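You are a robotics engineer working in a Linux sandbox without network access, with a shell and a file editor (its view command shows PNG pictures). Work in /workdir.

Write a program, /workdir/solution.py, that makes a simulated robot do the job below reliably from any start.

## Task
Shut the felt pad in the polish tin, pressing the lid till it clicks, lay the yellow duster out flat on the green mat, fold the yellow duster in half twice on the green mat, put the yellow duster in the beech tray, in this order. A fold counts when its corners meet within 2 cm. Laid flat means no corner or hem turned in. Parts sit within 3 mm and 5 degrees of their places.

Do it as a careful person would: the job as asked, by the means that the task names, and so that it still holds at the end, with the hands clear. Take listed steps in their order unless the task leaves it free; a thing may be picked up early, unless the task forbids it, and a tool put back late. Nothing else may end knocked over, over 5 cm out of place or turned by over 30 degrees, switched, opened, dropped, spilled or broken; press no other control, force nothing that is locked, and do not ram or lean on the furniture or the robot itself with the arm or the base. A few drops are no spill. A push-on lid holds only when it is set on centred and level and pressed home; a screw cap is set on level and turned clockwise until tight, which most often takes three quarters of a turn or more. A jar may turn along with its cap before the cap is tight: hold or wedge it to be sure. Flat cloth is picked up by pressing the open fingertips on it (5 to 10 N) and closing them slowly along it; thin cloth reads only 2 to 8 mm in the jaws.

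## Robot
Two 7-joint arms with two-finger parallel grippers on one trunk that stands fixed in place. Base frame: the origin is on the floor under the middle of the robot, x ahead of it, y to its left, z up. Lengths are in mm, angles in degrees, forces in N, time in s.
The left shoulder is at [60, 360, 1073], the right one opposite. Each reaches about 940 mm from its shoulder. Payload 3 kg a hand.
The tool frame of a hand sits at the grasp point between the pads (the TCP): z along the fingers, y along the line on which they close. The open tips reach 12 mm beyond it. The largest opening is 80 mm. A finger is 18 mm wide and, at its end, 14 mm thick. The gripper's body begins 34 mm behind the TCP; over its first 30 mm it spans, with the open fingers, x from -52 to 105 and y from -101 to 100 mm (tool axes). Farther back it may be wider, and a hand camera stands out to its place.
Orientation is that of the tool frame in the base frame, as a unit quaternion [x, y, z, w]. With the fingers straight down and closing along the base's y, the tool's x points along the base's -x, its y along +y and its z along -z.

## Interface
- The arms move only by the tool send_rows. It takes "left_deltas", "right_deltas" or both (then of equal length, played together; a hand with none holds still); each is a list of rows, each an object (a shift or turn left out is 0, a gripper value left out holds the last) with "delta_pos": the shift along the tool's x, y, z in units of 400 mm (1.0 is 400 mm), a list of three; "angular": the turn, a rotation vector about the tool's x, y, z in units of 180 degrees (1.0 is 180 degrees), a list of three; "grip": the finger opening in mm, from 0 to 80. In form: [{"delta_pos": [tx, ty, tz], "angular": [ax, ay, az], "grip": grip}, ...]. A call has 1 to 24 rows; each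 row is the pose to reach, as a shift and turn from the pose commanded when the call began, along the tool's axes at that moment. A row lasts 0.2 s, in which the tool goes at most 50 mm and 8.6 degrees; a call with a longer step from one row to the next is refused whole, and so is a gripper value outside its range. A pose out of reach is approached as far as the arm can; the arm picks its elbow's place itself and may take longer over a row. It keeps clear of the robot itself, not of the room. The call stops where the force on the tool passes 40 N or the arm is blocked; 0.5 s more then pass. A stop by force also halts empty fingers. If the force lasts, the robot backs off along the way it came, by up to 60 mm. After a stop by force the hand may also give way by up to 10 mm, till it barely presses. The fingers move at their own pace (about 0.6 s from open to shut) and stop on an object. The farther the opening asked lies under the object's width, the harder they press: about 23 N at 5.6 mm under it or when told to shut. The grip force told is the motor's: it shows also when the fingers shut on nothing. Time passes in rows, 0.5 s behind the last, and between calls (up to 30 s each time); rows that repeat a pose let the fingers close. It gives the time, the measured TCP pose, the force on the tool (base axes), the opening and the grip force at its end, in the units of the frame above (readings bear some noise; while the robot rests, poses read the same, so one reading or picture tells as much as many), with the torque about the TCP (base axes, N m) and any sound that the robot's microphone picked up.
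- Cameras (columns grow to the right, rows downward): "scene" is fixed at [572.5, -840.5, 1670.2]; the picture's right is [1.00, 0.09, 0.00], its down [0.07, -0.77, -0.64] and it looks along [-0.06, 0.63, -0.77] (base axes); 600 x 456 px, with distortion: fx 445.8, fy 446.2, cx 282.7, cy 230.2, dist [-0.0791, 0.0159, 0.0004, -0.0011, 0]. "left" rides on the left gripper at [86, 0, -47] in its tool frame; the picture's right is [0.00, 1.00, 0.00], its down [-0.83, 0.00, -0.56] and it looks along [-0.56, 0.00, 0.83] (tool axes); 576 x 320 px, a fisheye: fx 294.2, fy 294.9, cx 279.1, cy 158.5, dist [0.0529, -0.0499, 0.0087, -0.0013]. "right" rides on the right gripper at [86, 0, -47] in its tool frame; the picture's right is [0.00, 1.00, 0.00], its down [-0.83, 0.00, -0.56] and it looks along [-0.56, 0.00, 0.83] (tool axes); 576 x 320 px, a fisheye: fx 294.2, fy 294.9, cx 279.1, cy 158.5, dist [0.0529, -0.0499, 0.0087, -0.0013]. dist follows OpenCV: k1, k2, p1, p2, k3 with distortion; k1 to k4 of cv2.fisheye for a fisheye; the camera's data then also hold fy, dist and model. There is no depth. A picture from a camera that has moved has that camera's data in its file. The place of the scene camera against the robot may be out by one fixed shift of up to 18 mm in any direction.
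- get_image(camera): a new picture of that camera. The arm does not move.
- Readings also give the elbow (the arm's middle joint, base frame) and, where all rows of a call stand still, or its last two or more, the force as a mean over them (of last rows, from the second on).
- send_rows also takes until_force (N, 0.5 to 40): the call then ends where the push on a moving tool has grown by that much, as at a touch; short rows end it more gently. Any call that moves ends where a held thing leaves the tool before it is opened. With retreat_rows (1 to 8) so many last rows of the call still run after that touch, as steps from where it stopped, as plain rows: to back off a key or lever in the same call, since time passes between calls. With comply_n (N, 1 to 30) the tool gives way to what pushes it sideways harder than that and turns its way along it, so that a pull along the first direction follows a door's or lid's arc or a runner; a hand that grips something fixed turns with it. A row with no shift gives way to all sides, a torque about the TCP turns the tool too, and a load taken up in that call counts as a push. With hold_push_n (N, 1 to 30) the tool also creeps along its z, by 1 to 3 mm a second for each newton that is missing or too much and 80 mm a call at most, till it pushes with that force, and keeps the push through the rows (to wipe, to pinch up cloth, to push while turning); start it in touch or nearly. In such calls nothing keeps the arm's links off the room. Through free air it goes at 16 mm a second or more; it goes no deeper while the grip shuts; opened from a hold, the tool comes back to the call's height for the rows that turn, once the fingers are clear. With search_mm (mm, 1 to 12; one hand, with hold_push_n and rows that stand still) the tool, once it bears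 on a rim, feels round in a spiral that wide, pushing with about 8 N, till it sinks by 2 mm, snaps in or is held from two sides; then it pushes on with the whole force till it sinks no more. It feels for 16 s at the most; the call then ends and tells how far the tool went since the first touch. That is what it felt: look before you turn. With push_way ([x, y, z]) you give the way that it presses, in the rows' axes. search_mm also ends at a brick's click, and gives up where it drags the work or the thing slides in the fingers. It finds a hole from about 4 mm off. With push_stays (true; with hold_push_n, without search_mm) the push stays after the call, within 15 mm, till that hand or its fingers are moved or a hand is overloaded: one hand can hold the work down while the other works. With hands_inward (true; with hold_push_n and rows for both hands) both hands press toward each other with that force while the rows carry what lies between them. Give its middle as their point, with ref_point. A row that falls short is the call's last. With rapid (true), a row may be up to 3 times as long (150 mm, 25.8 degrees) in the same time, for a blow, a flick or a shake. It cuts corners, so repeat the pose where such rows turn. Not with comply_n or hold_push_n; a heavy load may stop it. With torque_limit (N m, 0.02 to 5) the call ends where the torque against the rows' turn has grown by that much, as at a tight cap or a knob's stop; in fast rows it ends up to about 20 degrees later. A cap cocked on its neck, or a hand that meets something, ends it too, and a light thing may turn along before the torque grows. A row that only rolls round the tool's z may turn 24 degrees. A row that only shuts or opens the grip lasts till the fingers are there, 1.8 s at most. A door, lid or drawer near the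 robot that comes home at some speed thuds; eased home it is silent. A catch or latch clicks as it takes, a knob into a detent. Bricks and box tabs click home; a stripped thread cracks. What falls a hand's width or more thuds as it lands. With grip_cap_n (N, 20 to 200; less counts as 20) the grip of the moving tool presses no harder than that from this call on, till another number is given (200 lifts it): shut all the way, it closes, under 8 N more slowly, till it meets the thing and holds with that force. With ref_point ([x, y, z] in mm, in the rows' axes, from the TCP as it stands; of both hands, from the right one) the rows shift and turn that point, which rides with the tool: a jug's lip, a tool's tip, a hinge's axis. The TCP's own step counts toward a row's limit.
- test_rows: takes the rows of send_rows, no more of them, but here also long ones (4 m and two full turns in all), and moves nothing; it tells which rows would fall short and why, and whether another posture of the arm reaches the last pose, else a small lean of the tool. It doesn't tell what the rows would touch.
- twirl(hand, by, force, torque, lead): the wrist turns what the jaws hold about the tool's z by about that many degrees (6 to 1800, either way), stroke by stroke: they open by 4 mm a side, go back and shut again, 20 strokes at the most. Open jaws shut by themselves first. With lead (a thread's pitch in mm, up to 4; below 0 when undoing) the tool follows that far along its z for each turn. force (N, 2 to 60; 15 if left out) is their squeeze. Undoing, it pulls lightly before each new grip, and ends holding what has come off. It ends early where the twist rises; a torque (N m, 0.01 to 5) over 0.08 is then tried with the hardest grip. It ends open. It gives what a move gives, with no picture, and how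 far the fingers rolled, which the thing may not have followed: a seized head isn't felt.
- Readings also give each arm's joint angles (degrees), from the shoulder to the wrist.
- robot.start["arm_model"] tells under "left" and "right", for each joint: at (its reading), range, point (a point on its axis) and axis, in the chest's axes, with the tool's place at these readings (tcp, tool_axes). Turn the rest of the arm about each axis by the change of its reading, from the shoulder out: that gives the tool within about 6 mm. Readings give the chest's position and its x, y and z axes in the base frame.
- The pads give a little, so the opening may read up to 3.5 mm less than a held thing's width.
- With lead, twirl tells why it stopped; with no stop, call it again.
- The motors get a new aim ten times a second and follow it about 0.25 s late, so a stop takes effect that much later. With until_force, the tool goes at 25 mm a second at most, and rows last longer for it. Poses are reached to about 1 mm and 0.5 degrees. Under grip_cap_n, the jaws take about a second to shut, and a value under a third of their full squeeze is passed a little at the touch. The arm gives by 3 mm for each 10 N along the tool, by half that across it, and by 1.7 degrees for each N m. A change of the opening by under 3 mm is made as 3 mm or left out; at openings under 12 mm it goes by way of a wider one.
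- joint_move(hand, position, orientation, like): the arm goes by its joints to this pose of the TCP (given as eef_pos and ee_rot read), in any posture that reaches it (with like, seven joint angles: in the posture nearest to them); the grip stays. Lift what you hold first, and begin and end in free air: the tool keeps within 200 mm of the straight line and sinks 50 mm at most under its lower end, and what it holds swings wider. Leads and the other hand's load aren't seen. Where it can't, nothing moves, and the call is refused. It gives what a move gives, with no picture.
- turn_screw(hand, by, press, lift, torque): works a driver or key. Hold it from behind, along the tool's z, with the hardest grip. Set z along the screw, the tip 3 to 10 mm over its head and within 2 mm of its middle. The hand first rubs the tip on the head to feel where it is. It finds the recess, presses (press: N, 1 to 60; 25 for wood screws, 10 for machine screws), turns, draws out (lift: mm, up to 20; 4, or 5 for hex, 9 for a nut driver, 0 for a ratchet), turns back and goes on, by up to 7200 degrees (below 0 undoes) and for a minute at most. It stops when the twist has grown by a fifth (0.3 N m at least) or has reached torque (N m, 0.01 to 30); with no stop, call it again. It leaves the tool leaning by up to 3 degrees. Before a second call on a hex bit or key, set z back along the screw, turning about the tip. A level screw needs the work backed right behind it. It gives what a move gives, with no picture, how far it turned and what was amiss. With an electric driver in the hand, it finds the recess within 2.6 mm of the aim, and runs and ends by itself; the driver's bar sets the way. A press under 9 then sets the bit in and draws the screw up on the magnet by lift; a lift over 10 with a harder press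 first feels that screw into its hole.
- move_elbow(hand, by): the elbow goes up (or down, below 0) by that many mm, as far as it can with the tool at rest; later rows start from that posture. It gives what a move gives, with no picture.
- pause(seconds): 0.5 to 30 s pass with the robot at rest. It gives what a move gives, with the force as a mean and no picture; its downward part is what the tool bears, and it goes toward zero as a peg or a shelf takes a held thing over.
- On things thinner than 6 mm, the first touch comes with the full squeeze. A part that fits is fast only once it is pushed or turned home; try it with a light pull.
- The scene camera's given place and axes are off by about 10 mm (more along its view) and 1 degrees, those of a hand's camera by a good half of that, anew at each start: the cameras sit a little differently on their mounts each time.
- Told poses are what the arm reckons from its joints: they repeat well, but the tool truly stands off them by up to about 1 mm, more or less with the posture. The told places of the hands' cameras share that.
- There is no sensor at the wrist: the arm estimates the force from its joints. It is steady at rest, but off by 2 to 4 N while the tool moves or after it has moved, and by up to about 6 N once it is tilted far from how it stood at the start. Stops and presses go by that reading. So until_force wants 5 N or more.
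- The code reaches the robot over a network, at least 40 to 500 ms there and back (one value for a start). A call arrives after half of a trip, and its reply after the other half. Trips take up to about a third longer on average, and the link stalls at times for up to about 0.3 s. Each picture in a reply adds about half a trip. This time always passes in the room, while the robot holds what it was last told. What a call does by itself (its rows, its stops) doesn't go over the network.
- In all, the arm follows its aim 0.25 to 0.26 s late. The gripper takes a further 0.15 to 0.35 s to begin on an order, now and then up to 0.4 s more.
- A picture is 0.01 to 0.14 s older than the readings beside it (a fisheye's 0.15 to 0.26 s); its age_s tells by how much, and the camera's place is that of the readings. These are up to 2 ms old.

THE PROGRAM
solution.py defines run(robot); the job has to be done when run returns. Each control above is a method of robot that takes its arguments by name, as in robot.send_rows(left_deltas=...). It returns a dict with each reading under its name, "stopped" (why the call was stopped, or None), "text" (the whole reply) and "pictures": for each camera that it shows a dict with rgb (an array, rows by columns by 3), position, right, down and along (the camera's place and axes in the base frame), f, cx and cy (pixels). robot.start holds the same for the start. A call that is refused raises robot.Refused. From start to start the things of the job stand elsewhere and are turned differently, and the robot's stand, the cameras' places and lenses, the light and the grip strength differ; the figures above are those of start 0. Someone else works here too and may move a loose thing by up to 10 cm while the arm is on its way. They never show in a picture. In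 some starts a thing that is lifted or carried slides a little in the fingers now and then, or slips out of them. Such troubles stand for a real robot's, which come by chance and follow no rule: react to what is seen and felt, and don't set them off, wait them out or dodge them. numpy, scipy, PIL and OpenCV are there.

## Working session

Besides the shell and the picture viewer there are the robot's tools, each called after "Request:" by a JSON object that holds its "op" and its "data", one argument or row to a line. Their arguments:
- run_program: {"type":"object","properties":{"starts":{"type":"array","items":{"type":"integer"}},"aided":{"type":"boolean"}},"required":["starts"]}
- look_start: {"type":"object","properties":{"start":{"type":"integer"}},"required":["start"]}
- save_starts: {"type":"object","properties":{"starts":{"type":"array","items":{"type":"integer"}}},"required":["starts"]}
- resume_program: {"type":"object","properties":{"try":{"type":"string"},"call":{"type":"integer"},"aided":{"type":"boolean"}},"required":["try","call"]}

Start 0 reads:
time: 0.0
left_eef_pos: [559.3, 118.4, 1062.6]
left_ee_rot: [0.0, 1.0, 0.0, 0.0]
left_contact_force: [0.0, 0.0, 0.0]
left_moment: [0.0, 0.0, 0.0]
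left_opening: 80.0
left_grasp_force: 0.1
left_joint angles: [21.2, 1.7, 4.7, 117.7, -0.2, 60.5, 26.0]
left_elbow: [143.3, 321.0, 1385.9]
right_eef_pos: [302.6, -702.9, 1029.5]
right_ee_rot: [0.0, 1.0, 0.0, 0.0]
right_contact_force: [0.0, 0.0, 0.0]
right_moment: [0.0, 0.0, 0.0]
right_opening: 80.0
right_grasp_force: 0.1
right_joint angles: [-55.1, -19.2, 0.3, 145.7, 0.2, 53.5, -54.9]
right_elbow: [45.9, -339.0, 1399.1]
chest position: [-0.1, 0.1, 1073.1]
chest axes: [[1.0, 0.0004, 0.0], [-0.0004, 1.0, 0.0], [0.0, 0.0, 1.0]]
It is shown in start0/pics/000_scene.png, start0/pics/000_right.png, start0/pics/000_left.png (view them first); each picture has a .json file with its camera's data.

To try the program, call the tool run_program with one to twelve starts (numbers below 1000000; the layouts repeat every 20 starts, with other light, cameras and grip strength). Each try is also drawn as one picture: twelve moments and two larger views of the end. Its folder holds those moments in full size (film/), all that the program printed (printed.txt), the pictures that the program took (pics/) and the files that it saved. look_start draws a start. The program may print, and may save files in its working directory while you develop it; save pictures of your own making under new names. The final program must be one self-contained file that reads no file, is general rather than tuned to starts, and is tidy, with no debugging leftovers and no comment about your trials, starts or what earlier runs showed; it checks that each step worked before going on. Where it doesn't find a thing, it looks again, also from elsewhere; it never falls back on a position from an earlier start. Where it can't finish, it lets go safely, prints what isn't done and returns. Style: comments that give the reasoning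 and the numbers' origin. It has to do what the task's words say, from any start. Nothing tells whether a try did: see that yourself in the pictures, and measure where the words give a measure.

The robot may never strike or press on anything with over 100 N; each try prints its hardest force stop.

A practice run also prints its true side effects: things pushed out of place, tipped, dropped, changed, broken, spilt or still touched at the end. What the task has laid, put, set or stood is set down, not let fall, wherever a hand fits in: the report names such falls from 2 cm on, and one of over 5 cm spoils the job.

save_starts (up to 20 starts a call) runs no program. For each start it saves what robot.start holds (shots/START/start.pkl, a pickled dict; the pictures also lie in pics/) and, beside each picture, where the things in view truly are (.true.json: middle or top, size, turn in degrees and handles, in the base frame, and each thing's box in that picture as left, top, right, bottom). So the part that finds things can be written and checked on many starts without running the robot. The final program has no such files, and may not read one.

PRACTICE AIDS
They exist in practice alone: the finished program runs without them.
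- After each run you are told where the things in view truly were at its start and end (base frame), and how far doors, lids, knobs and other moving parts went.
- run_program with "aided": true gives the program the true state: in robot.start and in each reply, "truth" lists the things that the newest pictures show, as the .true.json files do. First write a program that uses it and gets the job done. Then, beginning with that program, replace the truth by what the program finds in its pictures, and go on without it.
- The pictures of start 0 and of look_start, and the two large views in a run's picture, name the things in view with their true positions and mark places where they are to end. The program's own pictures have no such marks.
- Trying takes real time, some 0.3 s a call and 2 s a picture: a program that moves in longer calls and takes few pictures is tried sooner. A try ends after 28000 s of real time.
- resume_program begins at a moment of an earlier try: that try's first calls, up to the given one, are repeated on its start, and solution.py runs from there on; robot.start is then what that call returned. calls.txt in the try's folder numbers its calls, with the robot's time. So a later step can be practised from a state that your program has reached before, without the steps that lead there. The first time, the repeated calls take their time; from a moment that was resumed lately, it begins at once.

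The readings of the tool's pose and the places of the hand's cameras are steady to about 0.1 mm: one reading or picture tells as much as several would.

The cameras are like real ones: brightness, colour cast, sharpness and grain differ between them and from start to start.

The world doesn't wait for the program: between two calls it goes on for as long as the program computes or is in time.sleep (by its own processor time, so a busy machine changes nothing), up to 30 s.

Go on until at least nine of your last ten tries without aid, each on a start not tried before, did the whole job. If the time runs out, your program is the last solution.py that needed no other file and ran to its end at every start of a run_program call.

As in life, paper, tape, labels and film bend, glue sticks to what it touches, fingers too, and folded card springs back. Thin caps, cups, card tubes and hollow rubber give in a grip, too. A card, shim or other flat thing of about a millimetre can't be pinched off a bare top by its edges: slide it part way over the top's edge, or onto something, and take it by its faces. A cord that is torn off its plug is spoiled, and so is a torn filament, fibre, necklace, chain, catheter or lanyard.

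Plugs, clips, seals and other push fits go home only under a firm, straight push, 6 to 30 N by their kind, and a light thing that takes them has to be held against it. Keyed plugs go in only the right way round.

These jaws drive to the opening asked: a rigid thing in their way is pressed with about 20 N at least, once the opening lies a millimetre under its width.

```bash
cd /workdir; ls -laR . | head -50; cat start0/pics/*.json; nproc; free -g; python3 -c "import cv2, scipy, numpy; print(cv2.__version__, scipy.__version__, numpy.__version__)"; python3 --version; pip list 2>/dev/null
```

```text
.:
total 16
drwxr-xr-x  4 agent agent 4096 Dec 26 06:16 .
drwxr-xr-x 22 root  root  4096 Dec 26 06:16 ..
drwxr-xr-x  2 agent agent 4096 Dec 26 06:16 pics
drwxr-xr-x  3 agent agent 4096 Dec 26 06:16 start0

./pics:
total 8
drwxr-xr-x 2 agent agent 4096 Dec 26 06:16 .
drwxr-xr-x 4 agent agent 4096 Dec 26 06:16 ..

./start0:
total 12
drwxr-xr-x 3 agent agent 4096 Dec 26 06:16 .
drwxr-xr-x 4 agent agent 4096 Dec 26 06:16 ..
drwxr-xr-x 2 agent agent 4096 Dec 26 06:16 pics

./start0/pics:
total 836
drwxr-xr-x 2 agent agent   4096 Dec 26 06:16 .
drwxr-xr-x 3 agent agent   4096 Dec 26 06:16 ..
-rw-r--r-- 1 agent agent    270 Jan  1  1970 000_left.json
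-rw-r--r-- 1 agent agent 221164 Jan  1  1970 000_left.png
-rw-r--r-- 1 agent agent    270 Jan  1  1970 000_right.json
-rw-r--r-- 1 agent agent 257178 Jan  1  1970 000_right.png
-rw-r--r-- 1 agent agent    275 Jan  1  1970 000_scene.json
-rw-r--r-- 1 agent agent 355369 Jan  1  1970 000_scene.png
{"position": [474.2, 118.1, 1110.3], "right": [0.0006, 1.0, 0.0006], "down": [0.8269, -0.0007, 0.5623], "along": [0.5623, 0.0002, -0.8269], "f": 294.2, "cx": 279.1, "cy": 158.5, "fy": 294.9, "dist": [0.0529, -0.0499, 0.0087, -0.0013], "model": "fisheye", "age_s": 0.229}{"position": [217.5, -703.1, 1076.8], "right": [0.0013, 1.0, 0.001], "down": [0.8273, -0.0016, 0.5618], "along": [0.5618, 0.0001, -0.8273], "f": 294.2, "cx": 279.1, "cy": 158.5, "fy": 294.9, "dist": [0.0529, -0.0499, 0.0087, -0.0013], "model": "fisheye", "age_s": 0.202}{"position": [572.5, -840.5, 1670.2], "right": [0.9961, 0.0885, 0.0], "down": [0.0683, -0.7684, -0.6363], "along": [-0.0563, 0.6338, -0.7714], "f": 445.8, "cx": 282.7, "cy": 230.2, "fy": 446.2, "dist": [-0.0791, 0.0159, 0.0004, -0.0011, 0], "model": "radial", "age_s": 0.053}2
               total        used        free      shared  buff/cache   available
Mem:               3           0           3           0           0           3
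Swap:              0           0           0
4.12.0 1.16.1 2.3.5
Python 3.13.15
```

View /workdir/start0/pics/000_scene.png

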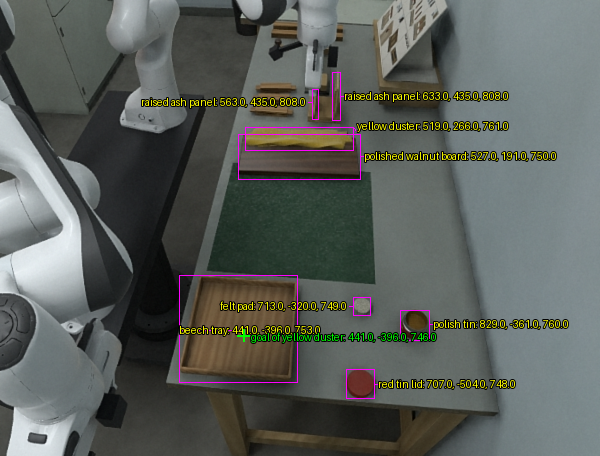

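View /workdir/start0/pics/000_right.png

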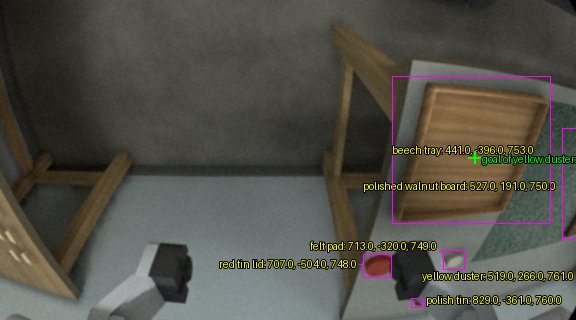

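View /workdir/start0/pics/000_left.png

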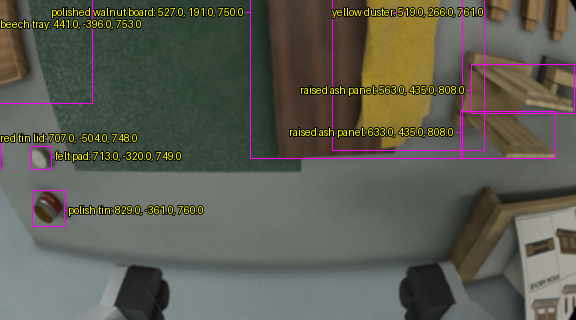

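Request:
{"op": "save_starts", "data": {
  "starts": [0,1,2,3,4,5,6,7,8,9,10,11,12,13,14,15,16,17,18,19]
}}

```text
shots/0: start.pkl, pics/000_scene.true.json, pics/000_right.true.json, pics/000_left.true.json
shots/1: start.pkl, pics/000_scene.true.json, pics/000_right.true.json, pics/000_left.true.json
shots/2: start.pkl, pics/000_scene.true.json, pics/000_right.true.json, pics/000_left.true.json
shots/3: start.pkl, pics/000_scene.true.json, pics/000_right.true.json, pics/000_left.true.json
shots/4: start.pkl, pics/000_scene.true.json, pics/000_right.true.json, pics/000_left.true.json
shots/5: start.pkl, pics/000_scene.true.json, pics/000_right.true.json, pics/000_left.true.json
shots/6: start.pkl, pics/000_scene.true.json, pics/000_right.true.json, pics/000_left.true.json
shots/7: start.pkl, pics/000_scene.true.json, pics/000_right.true.json, pics/000_left.true.json
shots/8: start.pkl, pics/000_scene.true.json, pics/000_right.true.json, pics/000_left.true.json
shots/9: start.pkl, pics/000_scene.true.json, pics/000_right.true.json, pics/000_left.true.json
shots/10: start.pkl, pics/000_scene.true.json, pics/000_right.true.json, pics/000_left.true.json
shots/11: start.pkl, pics/000_scene.true.json, pics/000_right.true.json, pics/000_left.true.json
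shots/12: start.pkl, pics/000_scene.true.json, pics/000_right.true.json, pics/000_left.true.json
shots/13: start.pkl, pics/000_scene.true.json, pics/000_right.true.json, pics/000_left.true.json
shots/14: start.pkl, pics/000_scene.true.json, pics/000_right.true.json, pics/000_left.true.json
shots/15: start.pkl, pics/000_scene.true.json, pics/000_right.true.json, pics/000_left.true.json
shots/16: start.pkl, pics/000_scene.true.json, pics/000_right.true.json, pics/000_left.true.json
shots/17: start.pkl, pics/000_scene.true.json, pics/000_right.true.json, pics/000_left.true.json
shots/18: start.pkl, pics/000_scene.true.json, pics/000_right.true.json, pics/000_left.true.json
shots/19: start.pkl, pics/000_scene.true.json, pics/000_right.true.json, pics/000_left.true.json
```

```bash
cd /workdir; ls -R shots/0; cat shots/0/pics/000_scene.true.json; echo; python3 -c "
import pickle
s=pickle.load(open('shots/0/start.pkl','rb'))
for k,v in s.items():
    if k=='pictures':
        for c,p in v.items():
            print(c,{a:(b if a!='rgb' else b.shape) for a,b in p.items()})
    else: print(k,repr(v))
"
```

```text
shots/0:
pics
start.pkl

shots/0/pics:
000_left.json
000_left.png
000_left.true.json
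000_right.json
000_right.png
000_right.true.json
000_scene.json
000_scene.png
000_scene.true.json
{"time_s": 0.0, "things": [{"name": "polish tin", "centre": [829.0, -361.0, 760.0], "size": [56.0, 56.0, 41.0], "yaw": -110.0, "tilt": 0, "foot_top_z": [740.0, 781.0], "box": [400, 310, 429, 340]}, {"name": "felt pad", "centre": [713.0, -320.0, 749.0], "size": [40.0, 40.0, 17.0], "yaw": -162.0, "tilt": 0, "foot_top_z": [740.0, 757.0], "box": [353, 297, 370, 315]}, {"name": "red tin lid", "centre": [707.0, -504.0, 748.0], "size": [59.0, 58.0, 16.0], "yaw": 170.0, "tilt": 0, "foot_top_z": [740.0, 756.0], "box": [346, 369, 374, 398]}, {"name": "yellow duster", "centre": [519.0, 266.0, 761.0], "corners": [[377.0, 311.0, 745.0], [362.0, 208.0, 761.0], [660.0, 219.0, 763.0], [676.0, 324.0, 752.0]], "top_z": 781.0, "own_corners": [[399.0, 205.0, 761.0], [348.0, 266.0, 761.0], [641.0, 329.0, 749.0], [691.0, 262.0, 761.0]], "lies_open": 0.37, "box": [245, 127, 353, 150]}, {"name": "green mat", "top": [538.0, -50.0, 740.0], "size": [400.0, 420.0], "yaw": -90.0}, {"name": "beech tray", "top": [441.0, -396.0, 746.0], "size": [222.0, 222.0], "yaw": -89.0}, {"name": "polished walnut board", "centre": [527.0, 191.0, 750.0], "size": [170.0, 360.0, 20.0], "yaw": -87.0, "tilt": 0, "foot_top_z": [740.0, 760.0], "box": [238, 134, 360, 179]}, {"name": "raised ash panel", "centre": [563.0, 435.0, 808.0], "size": [106.0, 121.0, 14.0], "yaw": -90.0, "tilt": 90, "foot_top_z": [748.0, 869.0], "box": [312, 89, 318, 119]}, {"name": "raised ash panel", "centre": [633.0, 435.0, 808.0], "size": [106.0, 121.0, 14.0], "yaw": -90.0, "tilt": 90, "foot_top_z": [748.0, 869.0], "box": [332, 72, 340, 120]}, {"name": "beech tray", "centre": [441.0, -396.0, 753.0], "size": [236.0, 236.0, 26.0], "yaw": -89.0, "tilt":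 0, "foot_top_z": [740.0, 766.0], "box": [179, 275, 297, 382]}]}
stopped None
text 'time: 0.0\nleft_eef_pos: [559.3, 118.4, 1062.6]\nleft_ee_rot: [0.0, 1.0, 0.0, 0.0]\nleft_contact_force: [0.0, 0.0, 0.0]\nleft_moment: [0.0, 0.0, 0.0]\nleft_opening: 80.0\nleft_grasp_force: 0.1\nleft_joint angles: [21.2, 1.7, 4.7, 117.7, -0.2, 60.5, 26.0]\nleft_elbow: [143.3, 321.0, 1385.9]\nright_eef_pos: [302.6, -702.9, 1029.5]\nright_ee_rot: [0.0, 1.0, 0.0, 0.0]\nright_contact_force: [0.0, 0.0, 0.0]\nright_moment: [0.0, 0.0, 0.0]\nright_opening: 80.0\nright_grasp_force: 0.1\nright_joint angles: [-55.1, -19.2, 0.3, 145.7, 0.2, 53.5, -54.9]\nright_elbow: [45.9, -339.0, 1399.1]\nchest position: [-0.1, 0.1, 1073.1]\nchest axes: [[1.0, 0.0004, 0.0], [-0.0004, 1.0, 0.0], [0.0, 0.0, 1.0]]'
time 0.0
left_eef_pos [559.3, 118.4, 1062.6]
left_ee_rot [0.0, 1.0, 0.0, 0.0]
left_contact_force [0.0, 0.0, 0.0]
left_moment [0.0, 0.0, 0.0]
left_opening 80.0
left_grasp_force 0.1
left_joint angles [21.2, 1.7, 4.7, 117.7, -0.2, 60.5, 26.0]
left_elbow [143.3, 321.0, 1385.9]
right_eef_pos [302.6, -702.9, 1029.5]
right_ee_rot [0.0, 1.0, 0.0, 0.0]
right_contact_force [0.0, 0.0, 0.0]
right_moment [0.0, 0.0, 0.0]
right_opening 80.0
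right_grasp_force 0.1
right_joint angles [-55.1, -19.2, 0.3, 145.7, 0.2, 53.5, -54.9]
right_elbow [45.9, -339.0, 1399.1]
chest position [-0.1, 0.1, 1073.1]
chest axes [[1.0, 0.0004, 0.0], [-0.0004, 1.0, 0.0], [0.0, 0.0, 1.0]]
scene {'position': array([ 572.5, -840.5, 1670.2]), 'right': array([0.9961, 0.0885, 0.    ]), 'down': array([ 0.0683, -0.7684, -0.6363]), 'along': array([-0.0563,  0.6338, -0.7714]), 'f': 445.8, 'cx': 282.7, 'cy': 230.2, 'fy': 446.2, 'dist': array([-0.0791,  0.0159,  0.0004, -0.0011,  0.    ]), 'model': 'radial', 'age_s': 0.053, 'rgb': (456, 600, 3)}
right {'position': array([ 217.5, -703.1, 1076.8]), 'right': array([0.0013, 1.    , 0.001 ]), 'down': array([ 0.8273, -0.0016,  0.5618]), 'along': array([ 5.618e-01,  1.000e-04, -8.273e-01]), 'f': 294.2, 'cx': 279.1, 'cy': 158.5, 'fy': 294.9, 'dist': array([ 0.0529, -0.0499,  0.0087, -0.0013]), 'model': 'fisheye', 'age_s': 0.202, 'rgb': (320, 576, 3)}
left {'position': array([ 474.2,  118.1, 1110.3]), 'right': array([6.e-04, 1.e+00, 6.e-04]), 'down': array([ 8.269e-01, -7.000e-04,  5.623e-01]), 'along': array([ 5.623e-01,  2.000e-04, -8.269e-01]), 'f': 294.2, 'cx': 279.1, 'cy': 158.5, 'fy': 294.9, 'dist': array([ 0.0529, -0.0499,  0.0087, -0.0013]), 'model': 'fisheye', 'age_s': 0.229, 'rgb': (320, 576, 3)}
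arm_model {'left': {'at': [21.16, 1.72, 4.73, 117.73, -0.16, 60.52, 25.99], 'range': [[-164.0, 164.0], [-99.0, 99.0], [-164.0, 164.0], [6.0, 174.0], [-164.0, 164.0], [-33.0, 179.0], [-209.0, 119.0]], 'point': [[60.0, 360.0, 0.0], [60.0, 360.0, 0.0], [68.8, 356.6, 315.9], [143.0, 320.6, 313.4], [480.2, 156.6, 196.5], [480.2, 156.6, 196.5], [559.4, 118.0, 89.6]], 'axis': [[0.0, 0.0, -1.0], [0.3609, 0.9326, 0.0], [-0.028, 0.0108, -0.9996], [0.4366, 0.8996, -0.0025], [-0.7829, 0.3814, 0.4915], [0.4379, 0.899, 0.0], [-0.0005, 0.0003, 1.0]], 'slides': [False, False, False, False, False, False, False], 'tcp': [559.5, 118.0, -10.4], 'tool_axes': [[-1.0, -0.0004, -0.0005], [-0.0004, 1.0, -0.0003], [0.0005, -0.0003, -1.0]]}, 'right': {'at': [-55.13, -19.17, 0.34, 145.66, 0.18, 53.5, -54.88], 'range': [[-164.0, 164.0], [-99.0, 99.0], [-164.0, 164.0], [6.0, 174.0], [-164.0, 164.0], [-33.0, 179.0], [-209.0, 119.0]], 'point': [[60.0, -360.0, 0.0], [60.0, -360.0, 0.0], [0.7, -274.9, 298.5], [45.6, -338.5, 325.6], [251.6, -631.1, 163.5], [251.6, -631.1, 163.5], [302.2, -703.0, 56.5]], 'axis': [[0.0, 0.0, 1.0], [0.8204, 0.5718, 0.0], [-0.1877, 0.2694, 0.9446], [0.8172, 0.5764, -0.002], [0.4624, -0.6576, -0.5947], [0.8182, 0.5749, 0.0005], [0.0005, 0.0002, -1.0]], 'slides': [False, False, False, False, False, False, False], 'tcp': [302.3, -703.0, -43.5], 'tool_axes': [[-1.0, 0.0005, -0.0005], [0.0005, 1.0, 0.0002], [0.0005, 0.0002, -1.0]]}}
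```

```bash
cd /workdir; mkdir -p viz; python3 -c "
import cv2, numpy as np
for g in range(5):
    ims=[cv2.imread(f'shots/{i}/pics/000_scene.png') for i in range(g*4,g*4+4)]
    print([i.shape for i in ims])
    ims=[cv2.resize(i,(900,684),interpolation=cv2.INTER_CUBIC) for i in ims]
    cv2.imwrite(f'viz/scene_{g}.png',np.vstack([np.hstack(ims[:2]),np.hstack(ims[2:])]))
"
```

```text
[(456, 600, 3), (456, 600, 3), (456, 600, 3), (456, 600, 3)]
[(456, 600, 3), (456, 600, 3), (456, 600, 3), (456, 600, 3)]
[(456, 600, 3), (456, 600, 3), (456, 600, 3), (456, 600, 3)]
[(456, 600, 3), (456, 600, 3), (456, 600, 3), (456, 600, 3)]
[(456, 600, 3), (456, 600, 3), (456, 600, 3), (456, 600, 3)]
```

View /workdir/viz/scene_0.png

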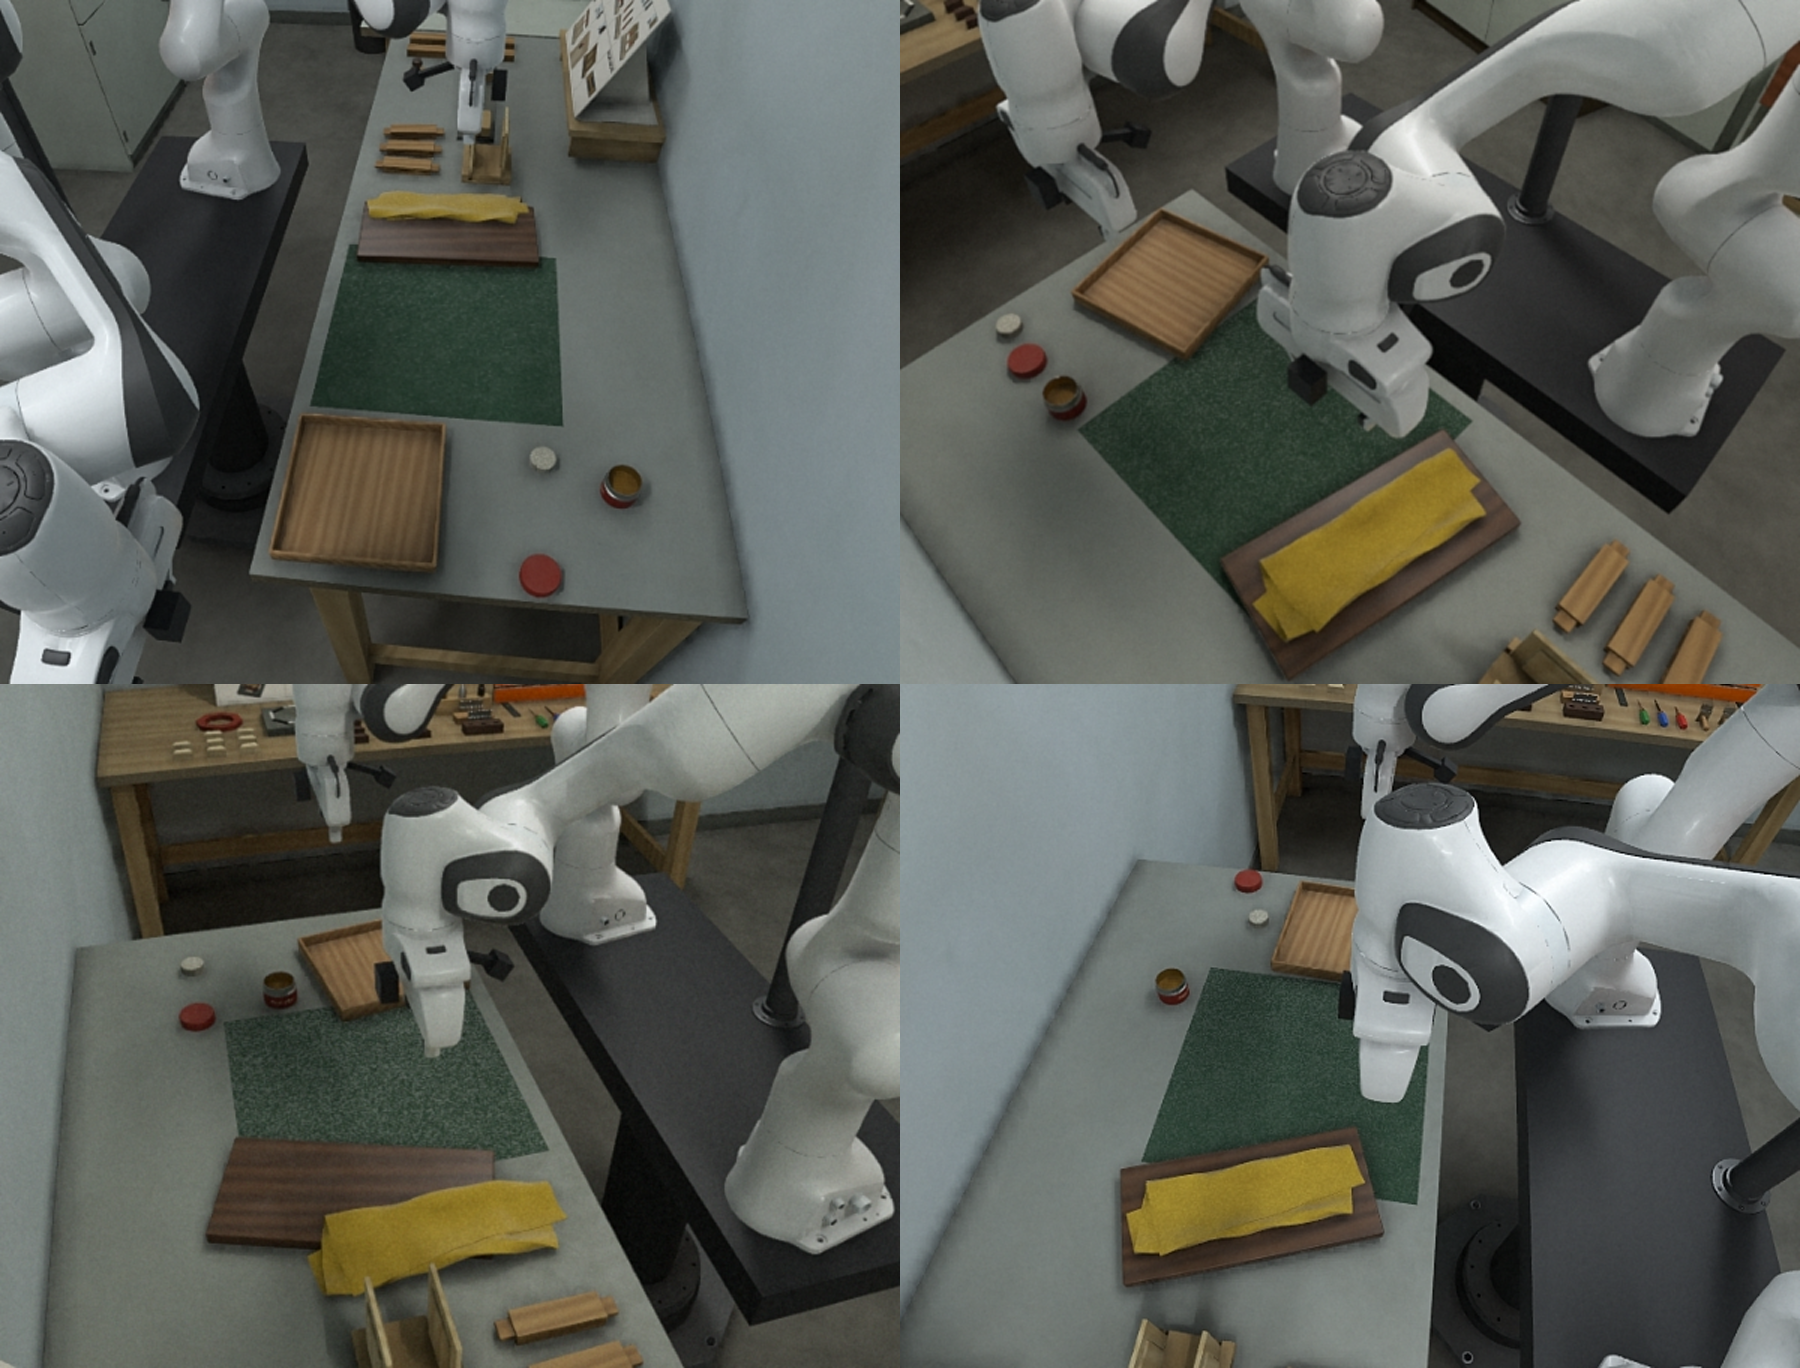

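View /workdir/viz/scene_1.png

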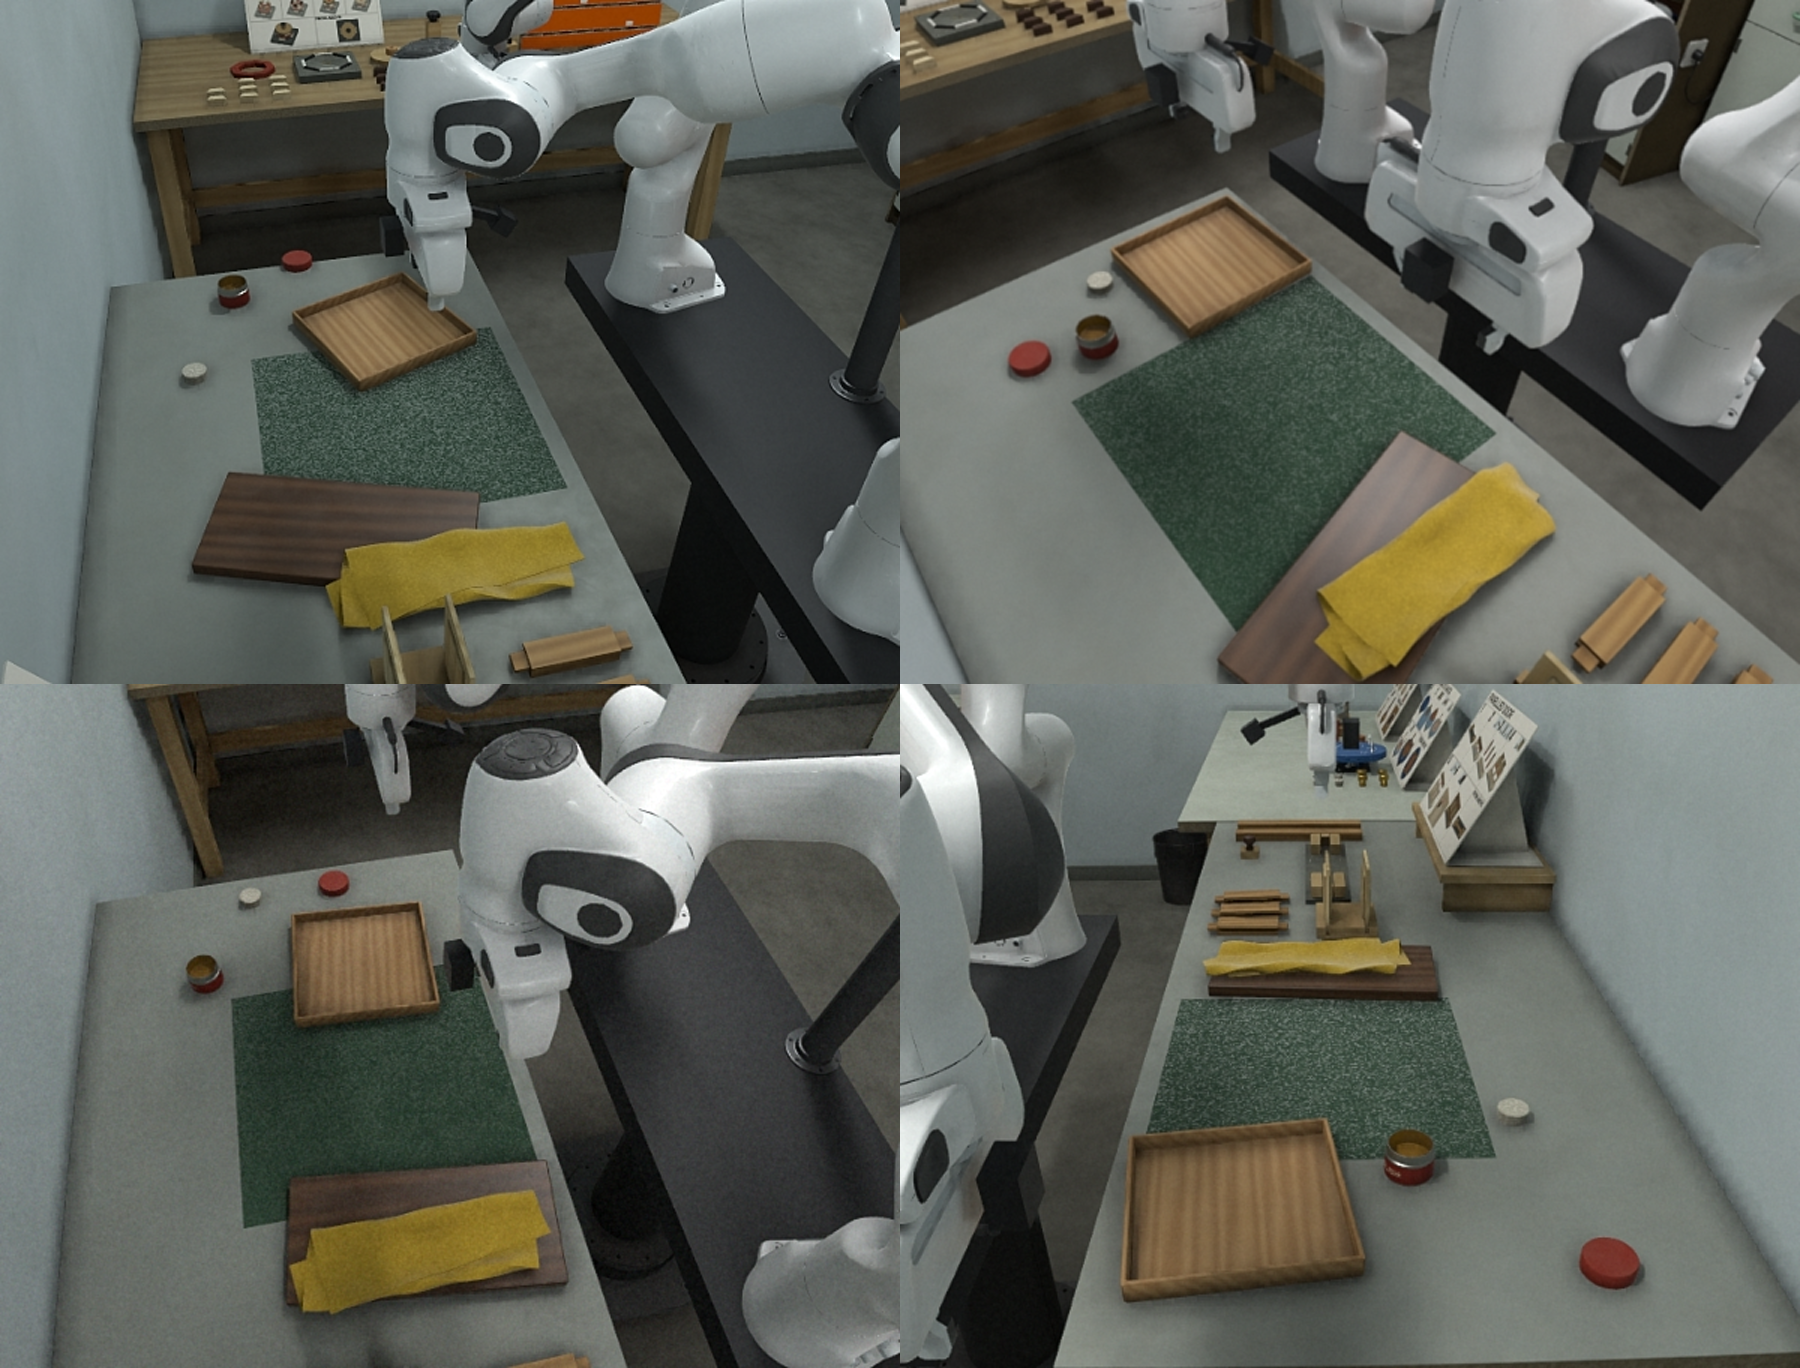

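```bash
cd /workdir; python3 -c "
import json,pickle
for i in range(20):
    T={}
    for c in ['scene','left','right']:
        for t in json.load(open(f'shots/{i}/pics/000_{c}.true.json'))['things']:
            T.setdefault((t['name'],'top' in t, t.get('centre',[0])[0] if 'ash' in t['name'] else 0),t)
    s=pickle.load(open(f'shots/{i}/start.pkl','rb'))
    print('---',i,s['left_eef_pos'],s['right_eef_pos'],s['pictures']['scene']['position'], s['chest position'])
    for k,t in T.items():
        if 'duster' in k[0]: print('  dus',t['centre'],t['top_z'],t['lies_open'],'own',t['own_corners'])
        elif k[0]=='beech tray' and k[1]: continue
        elif 'ash' in k[0]: continue
        else: print('  ',k[0],t.get('centre',t.get('top')),t['size'],t['yaw'])
" | sed 's/\.0//g'
```

```text
--- 0 [559.3, 118.4, 1062.6] [302.6, -702.9, 1029.5] [ 572.5 -840.5 1670.2] [-0.1, 0.1, 1073.1]
   polish tin [829, -361, 760] [56, 56, 41] -110
   felt pad [713, -320, 749] [40, 40, 17] -162
   red tin lid [707, -504, 748] [59, 58, 16] 170
  dus [519, 266, 761] 781 0.37 own [[399, 205, 761], [348, 266, 761], [641, 329, 749], [691, 262, 761]]
   green mat [538, -50, 740] [400, 420] -90
   polished walnut board [527, 191, 750] [170, 360, 20] -87
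   beech tray [441, -396, 753] [236, 236, 26] -89
--- 1 [510.1, 131.3, 1006.1] [548.5, -265.9, 1024.9] [ 808.5  401.5 1627.5] [0.2, 0, 1072.7]
   polish tin [684, -244, 760] [56, 56, 41] 18
   felt pad [670, -432, 749] [40, 40, 17] -178
   red tin lid [686, -353, 748] [59, 58, 16] 117
  dus [523, 222, 765] 780 0.37 own [[390, 195, 761], [358, 270, 761], [658, 253, 774], [687, 171, 761]]
   green mat [488, 0, 740] [400, 420] -90
   polished walnut board [523, 223, 750] [170, 360, 20] -103
   beech tray [422, -323, 753] [236, 236, 26] -76
   oak end rail [368, 460, 750] [36, 146, 20] -91
--- 2 [510.2, 176.7, 989.6] [532.7, -329.3, 1014.9] [ 717.5  974.2 1659.6] [0, -0, 1073.1]
   polish tin [648, -237, 760] [56, 56, 41] -177
   felt pad [789, -361, 749] [40, 40, 17] 129
   red tin lid [789, -214, 748] [59, 58, 16] 75
  dus [517, 312, 758] 781 0.36 own [[400, 253, 743], [348, 319, 741], [640, 371, 746], [684, 299, 744]]
   green mat [538, 0, 740] [400, 420] -90
   polished walnut board [607, 222, 750] [170, 360, 20] -108
   beech tray [462, -288, 753] [236, 236, 26] -80
   oak end rail [418, 460, 750] [36, 146, 20] -91
   oak double grooved rail [418, 530, 750] [36, 146, 20] -88
--- 3 [407.2, 54.4, 1077.6] [462.7, -399, 1058.8] [ 424.2  445.7 1619.9] [0, 0.3, 1073.1]
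   polish tin [797, -227, 760] [56, 56, 41] -96
   felt pad [684, -434, 749] [40, 40, 17] 109
   red tin lid [732, -544, 748] [59, 58, 16] -136
  dus [570, 139, 765] 780 0.38 own [[476, 42, 761], [407, 86, 761], [665, 239, 774], [735, 188, 761]]
   green mat [538, -100, 740] [400, 420] -90
   beech tray [509, -421, 753] [236, 236, 26] -93
   polished walnut board [570, 139, 750] [170, 360, 20] -69
   oak end rail [418, 360, 750] [36, 146, 20] -91
--- 4 [567.5, 30, 1078.5] [285.5, -714.1, 989.6] [ 758.9  897.  1675.9] [-0.2, -0, 1073]
   polish tin [816, -485, 760] [56, 56, 41] -64
   felt pad [892, -272, 749] [40, 40, 17] 143
   red tin lid [689, -585, 748] [59, 58, 16] 69
  dus [569, 218, 755] 776 0.38 own [[449, 163, 741], [399, 227, 741], [692, 274, 743], [737, 204, 753]]
   green mat [588, -100, 740] [400, 420] -90
   polished walnut board [705, 117, 750] [170, 360, 20] -109
--- 5 [489.6, 248.4, 1073.4] [484.9, -173.7, 1056.7] [ 858.   525.7 1518.3] [-0, 0, 1073]
   polish tin [670, -219, 760] [56, 56, 41] 33
   felt pad [609, -334, 749] [40, 40, 17] -135
   red tin lid [762, -253, 748] [59, 58, 16] 176
  dus [522, 335, 763] 780 0.37 own [[396, 284, 761], [358, 348, 741], [648, 390, 774], [693, 316, 761]]
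   green mat [538, 50, 740] [400, 420] -90
   beech tray [443, -268, 753] [236, 236, 26] -88
   polished walnut board [587, 302, 750] [170, 360, 20] -75
   oak end rail [418, 510, 750] [36, 146, 20] -91
--- 6 [408.6, 41, 1088] [452.4, -379.7, 1060.5] [ 566.1  427.6 1651.5] [-0.1, 0, 1072.9]
   polish tin [787, -346, 760] [56, 56, 41] 105
   felt pad [702, -526, 749] [40, 40, 17] -6
   red tin lid [543, -532, 748] [59, 58, 16] 169
  dus [516, 184, 765] 780 0.37 own [[393, 129, 761], [346, 195, 761], [642, 242, 773], [688, 169, 761]]
   green mat [538, -100, 740] [400, 420] -90
   beech tray [520, -327, 753] [236, 236, 26] -94
   polished walnut board [509, 154, 750] [170, 360, 20] -97
--- 7 [547.3, 166.6, 1078.4] [326.1, -684.9, 1011.1] [  532.5 -1040.5  1388.1] [0.1, 0, 1073.2]
   polish tin [642, -272, 760] [56, 56, 41] -67
   felt pad [783, -170, 749] [40, 40, 17] 77
   red tin lid [829, -428, 748] [59, 58, 16] -153
  dus [524, 241, 765] 780 0.37 own [[401, 184, 761], [354, 247, 759], [649, 301, 774], [696, 228, 761]]
   green mat [538, -50, 740] [400, 420] -90
   polished walnut board [555, 231, 750] [170, 360, 20] -93
   oak end rail [418, 410, 750] [36, 146, 20] -91
--- 8 [479.9, 248.9, 1056.1] [586.9, -246.1, 1025.6] [ 668.4  704.6 1453. ] [0.1, 0, 1072.8]
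   polish tin [658, -255, 760] [56, 56, 41] 92
   felt pad [835, -171, 749] [40, 40, 17] -136
   red tin lid [684, -372, 748] [59, 58, 16] 119
  dus [527, 341, 765] 780 0.37 own [[409, 275, 761], [357, 336, 760], [647, 410, 774], [700, 341, 761]]
   green mat [538, 50, 740] [400, 420] -90
   beech tray [474, -224, 753] [236, 236, 26] -101
   polished walnut board [559, 340, 750] [170, 360, 20] -97
   oak end rail [418, 510, 750] [36, 146, 20] -91
--- 9 [610.1, 100.5, 1065.8] [566.6, -325.1, 1082.3] [ 783.9 -746.5 1573.5] [-0.1, -0.1, 1073]
   polish tin [825, -203, 760] [56, 56, 41] 124
   felt pad [877, -328, 749] [40, 40, 17] 42
   red tin lid [808, -505, 748] [59, 58, 16] -78
  dus [567, 180, 759] 779 0.37 own [[451, 121, 741], [397, 184, 741], [690, 242, 772], [739, 171, 761]]
   green mat [588, -100, 740] [400, 420] -90
   polished walnut board [701, 149, 750] [170, 360, 20] -95
   beech tray [521, -360, 753] [236, 236, 26] -72
   oak end rail [468, 360, 750] [36, 146, 20] -91
--- 10 [574.7, 160.7, 1060.3] [546.9, -270.7, 1000.7] [ 158.2 -757.5 1411.8] [0, -0, 1073]
   polish tin [582, -373, 760] [56, 56, 41] -51
   felt pad [704, -296, 749] [40, 40, 17] -123
   red tin lid [755, -384, 748] [59, 58, 16] 90
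  dus [467, 292, 764] 781 0.37 own [[344, 233, 761], [297, 298, 759], [591, 354, 770], [639, 281, 761]]
   green mat [488, 0, 740] [400, 420] -90
   beech tray [407, -306, 753] [236, 236, 26] -89
   polished walnut board [490, 244, 750] [170, 360, 20] -93
--- 11 [541.6, 144.7, 989] [565.8, -277.9, 1068.2] [ 801.3  482.9 1497.3] [-0, -0, 1073.1]
   polish tin [725, -276, 760] [56, 56, 41] 112
   felt pad [642, -276, 749] [40, 40, 17] 106
   red tin lid [712, -372, 748] [59, 58, 16] -146
  dus [521, 235, 763] 780 0.37 own [[398, 184, 753], [355, 250, 741], [648, 290, 773], [692, 215, 761]]
   green mat [538, -50, 740] [400, 420] -90
   polished walnut board [597, 223, 750] [170, 360, 20] -93
   beech tray [448, -391, 753] [236, 236, 26] -90
   oak end rail [418, 410, 750] [36, 146, 20] -91
   oak double grooved rail [418, 480, 750] [36, 146, 20] -88
--- 12 [521.3, 119.2, 1082] [341.4, -671.4, 995.4] [ 455.7 -818.7 1640.4] [0.2, 0.1, 1072.9]
   polish tin [669, -341, 760] [56, 56, 41] -66
   felt pad [711, -245, 749] [40, 40, 17] 4
   red tin lid [873, -263, 748] [59, 58, 16] 30
  dus [575, 294, 764] 780 0.38 own [[454, 234, 761], [405, 297, 760], [698, 359, 764], [747, 288, 761]]
   green mat [588, 0, 740] [400, 420] -90
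   polished walnut board [594, 247, 750] [170, 360, 20] -95
--- 13 [552.6, 112.9, 1040.4] [523.1, -359.6, 994.4] [ 813.8 -817.4 1442.2] [-0, -0, 1073.1]
   polish tin [580, -451, 760] [56, 56, 41] 165
   felt pad [788, -269, 749] [40, 40, 17] -94
   red tin lid [877, -367, 748] [59, 58, 16] -45
  dus [579, 232, 765] 781 0.37 own [[457, 172, 761], [407, 235, 761], [701, 296, 774], [750, 225, 758]]
   green mat [588, -50, 740] [400, 420] -90
   beech tray [590, -268, 753] [236, 236, 26] -90
   polished walnut board [553, 268, 750] [170, 360, 20] -90
   oak end rail [468, 410, 750] [36, 146, 20] -91
--- 14 [657.9, 112.9, 1022.5] [513.5, -388, 1006.4] [-145.8 -963.6 1504.8] [-0.1, 0.1, 1073.1]
   polish tin [737, -305, 760] [56, 56, 41] -6
   felt pad [654, -307, 749] [40, 40, 17] 3
   red tin lid [792, -419, 748] [59, 58, 16] -10
  dus [570, 237, 758] 781 0.36 own [[451, 179, 760], [400, 233, 741], [691, 304, 763], [742, 235, 761]]
   green mat [588, -50, 740] [400, 420] -90
   beech tray [493, -393, 753] [236, 236, 26] -88
   polished walnut board [652, 173, 750] [170, 360, 20] -73
   oak end rail [468, 410, 750] [36, 146, 20] -91
--- 15 [600.4, 117.9, 1007.9] [544.3, -377.7, 1080.4] [  88.2 -798.3 1415.9] [-0, -0.1, 1072.9]
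   polish tin [742, -420, 760] [56, 56, 41] 54
   felt pad [679, -532, 749] [40, 40, 17] -67
   red tin lid [745, -298, 748] [59, 58, 16] -9
  dus [474, 195, 761] 781 0.37 own [[357, 127, 761], [303, 185, 761], [592, 265, 748], [645, 203, 760]]
   green mat [488, -100, 740] [400, 420] -90
   polished walnut board [459, 125, 750] [170, 360, 20] -84
   beech tray [456, -313, 753] [236, 236, 26] -101
   oak end rail [368, 360, 750] [36, 146, 20] -91
--- 16 [555.3, 149.4, 1001.8] [623.7, -299.5, 996.9] [  316.  -1033.7  1556.6] [-0, -0.1, 1073.1]
   polish tin [648, -216, 760] [56, 56, 41] -13
   felt pad [780, -264, 749] [40, 40, 17] -86
   red tin lid [673, -340, 748] [59, 58, 16] -44
  dus [518, 284, 759] 779 0.37 own [[402, 223, 741], [348, 290, 741], [641, 346, 773], [689, 274, 761]]
   green mat [538, 0, 740] [400, 420] -90
   beech tray [455, -246, 753] [236, 236, 26] -99
   polished walnut board [660, 306, 750] [170, 360, 20] -95
   oak end rail [418, 460, 750] [36, 146, 20] -91
--- 17 [622.2, 267.8, 1030] [539.6, -131.6, 1073.4] [ 172.4 -657.5 1340.1] [-0.1, 0, 1072.8]
   polish tin [813, -56, 760] [56, 56, 41] 124
   felt pad [731, -191, 749] [40, 40, 17] -73
   red tin lid [673, -357, 748] [59, 58, 16] 119
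  dus [568, 391, 764] 780 0.38 own [[447, 329, 761], [397, 391, 761], [690, 456, 773], [740, 386, 761]]
   green mat [588, 100, 740] [400, 420] -90
   polished walnut board [573, 358, 750] [170, 360, 20] -75
   beech tray [522, -141, 753] [236, 236, 26] -108
   oak end rail [468, 560, 750] [36, 146, 20] -91
--- 18 [577.1, 166.3, 1043.8] [322.1, -687.9, 999] [ 354.4 -746.9 1697.8] [0, -0, 1073]
   polish tin [766, -279, 760] [56, 56, 41] -110
   felt pad [866, -290, 749] [40, 40, 17] 103
   red tin lid [770, -467, 748] [59, 58, 16] -6
  dus [572, 242, 764] 781 0.37 own [[452, 181, 761], [408, 244, 743], [694, 308, 773], [744, 237, 761]]
   green mat [588, -50, 740] [400, 420] -90
   polished walnut board [618, 251, 750] [170, 360, 20] -80
   oak end rail [468, 410, 750] [36, 146, 20] -91
   oak double grooved rail [468, 480, 750] [36, 146, 20] -88
--- 19 [483.3, 252.6, 1017.6] [517, -215.5, 1014] [ 800.5 -426.1 1609.1] [0.1, 0.1, 1072.9]
   polish tin [762, -146, 760] [56, 56, 41] -77
   felt pad [617, -244, 749] [40, 40, 17] 105
   red tin lid [609, -365, 748] [59, 58, 16] -1
  dus [522, 332, 764] 781 0.36 own [[398, 279, 761], [357, 342, 741], [648, 390, 773], [694, 317, 761]]
   green mat [538, 50, 740] [400, 420] -90
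   beech tray [443, -187, 753] [236, 236, 26] -94
   polished walnut board [586, 320, 750] [170, 360, 20] -105
   oak end rail [418, 510, 750] [36, 146, 20] -91
   oak double grooved rail [418, 580, 750] [36, 146, 20] -88
```

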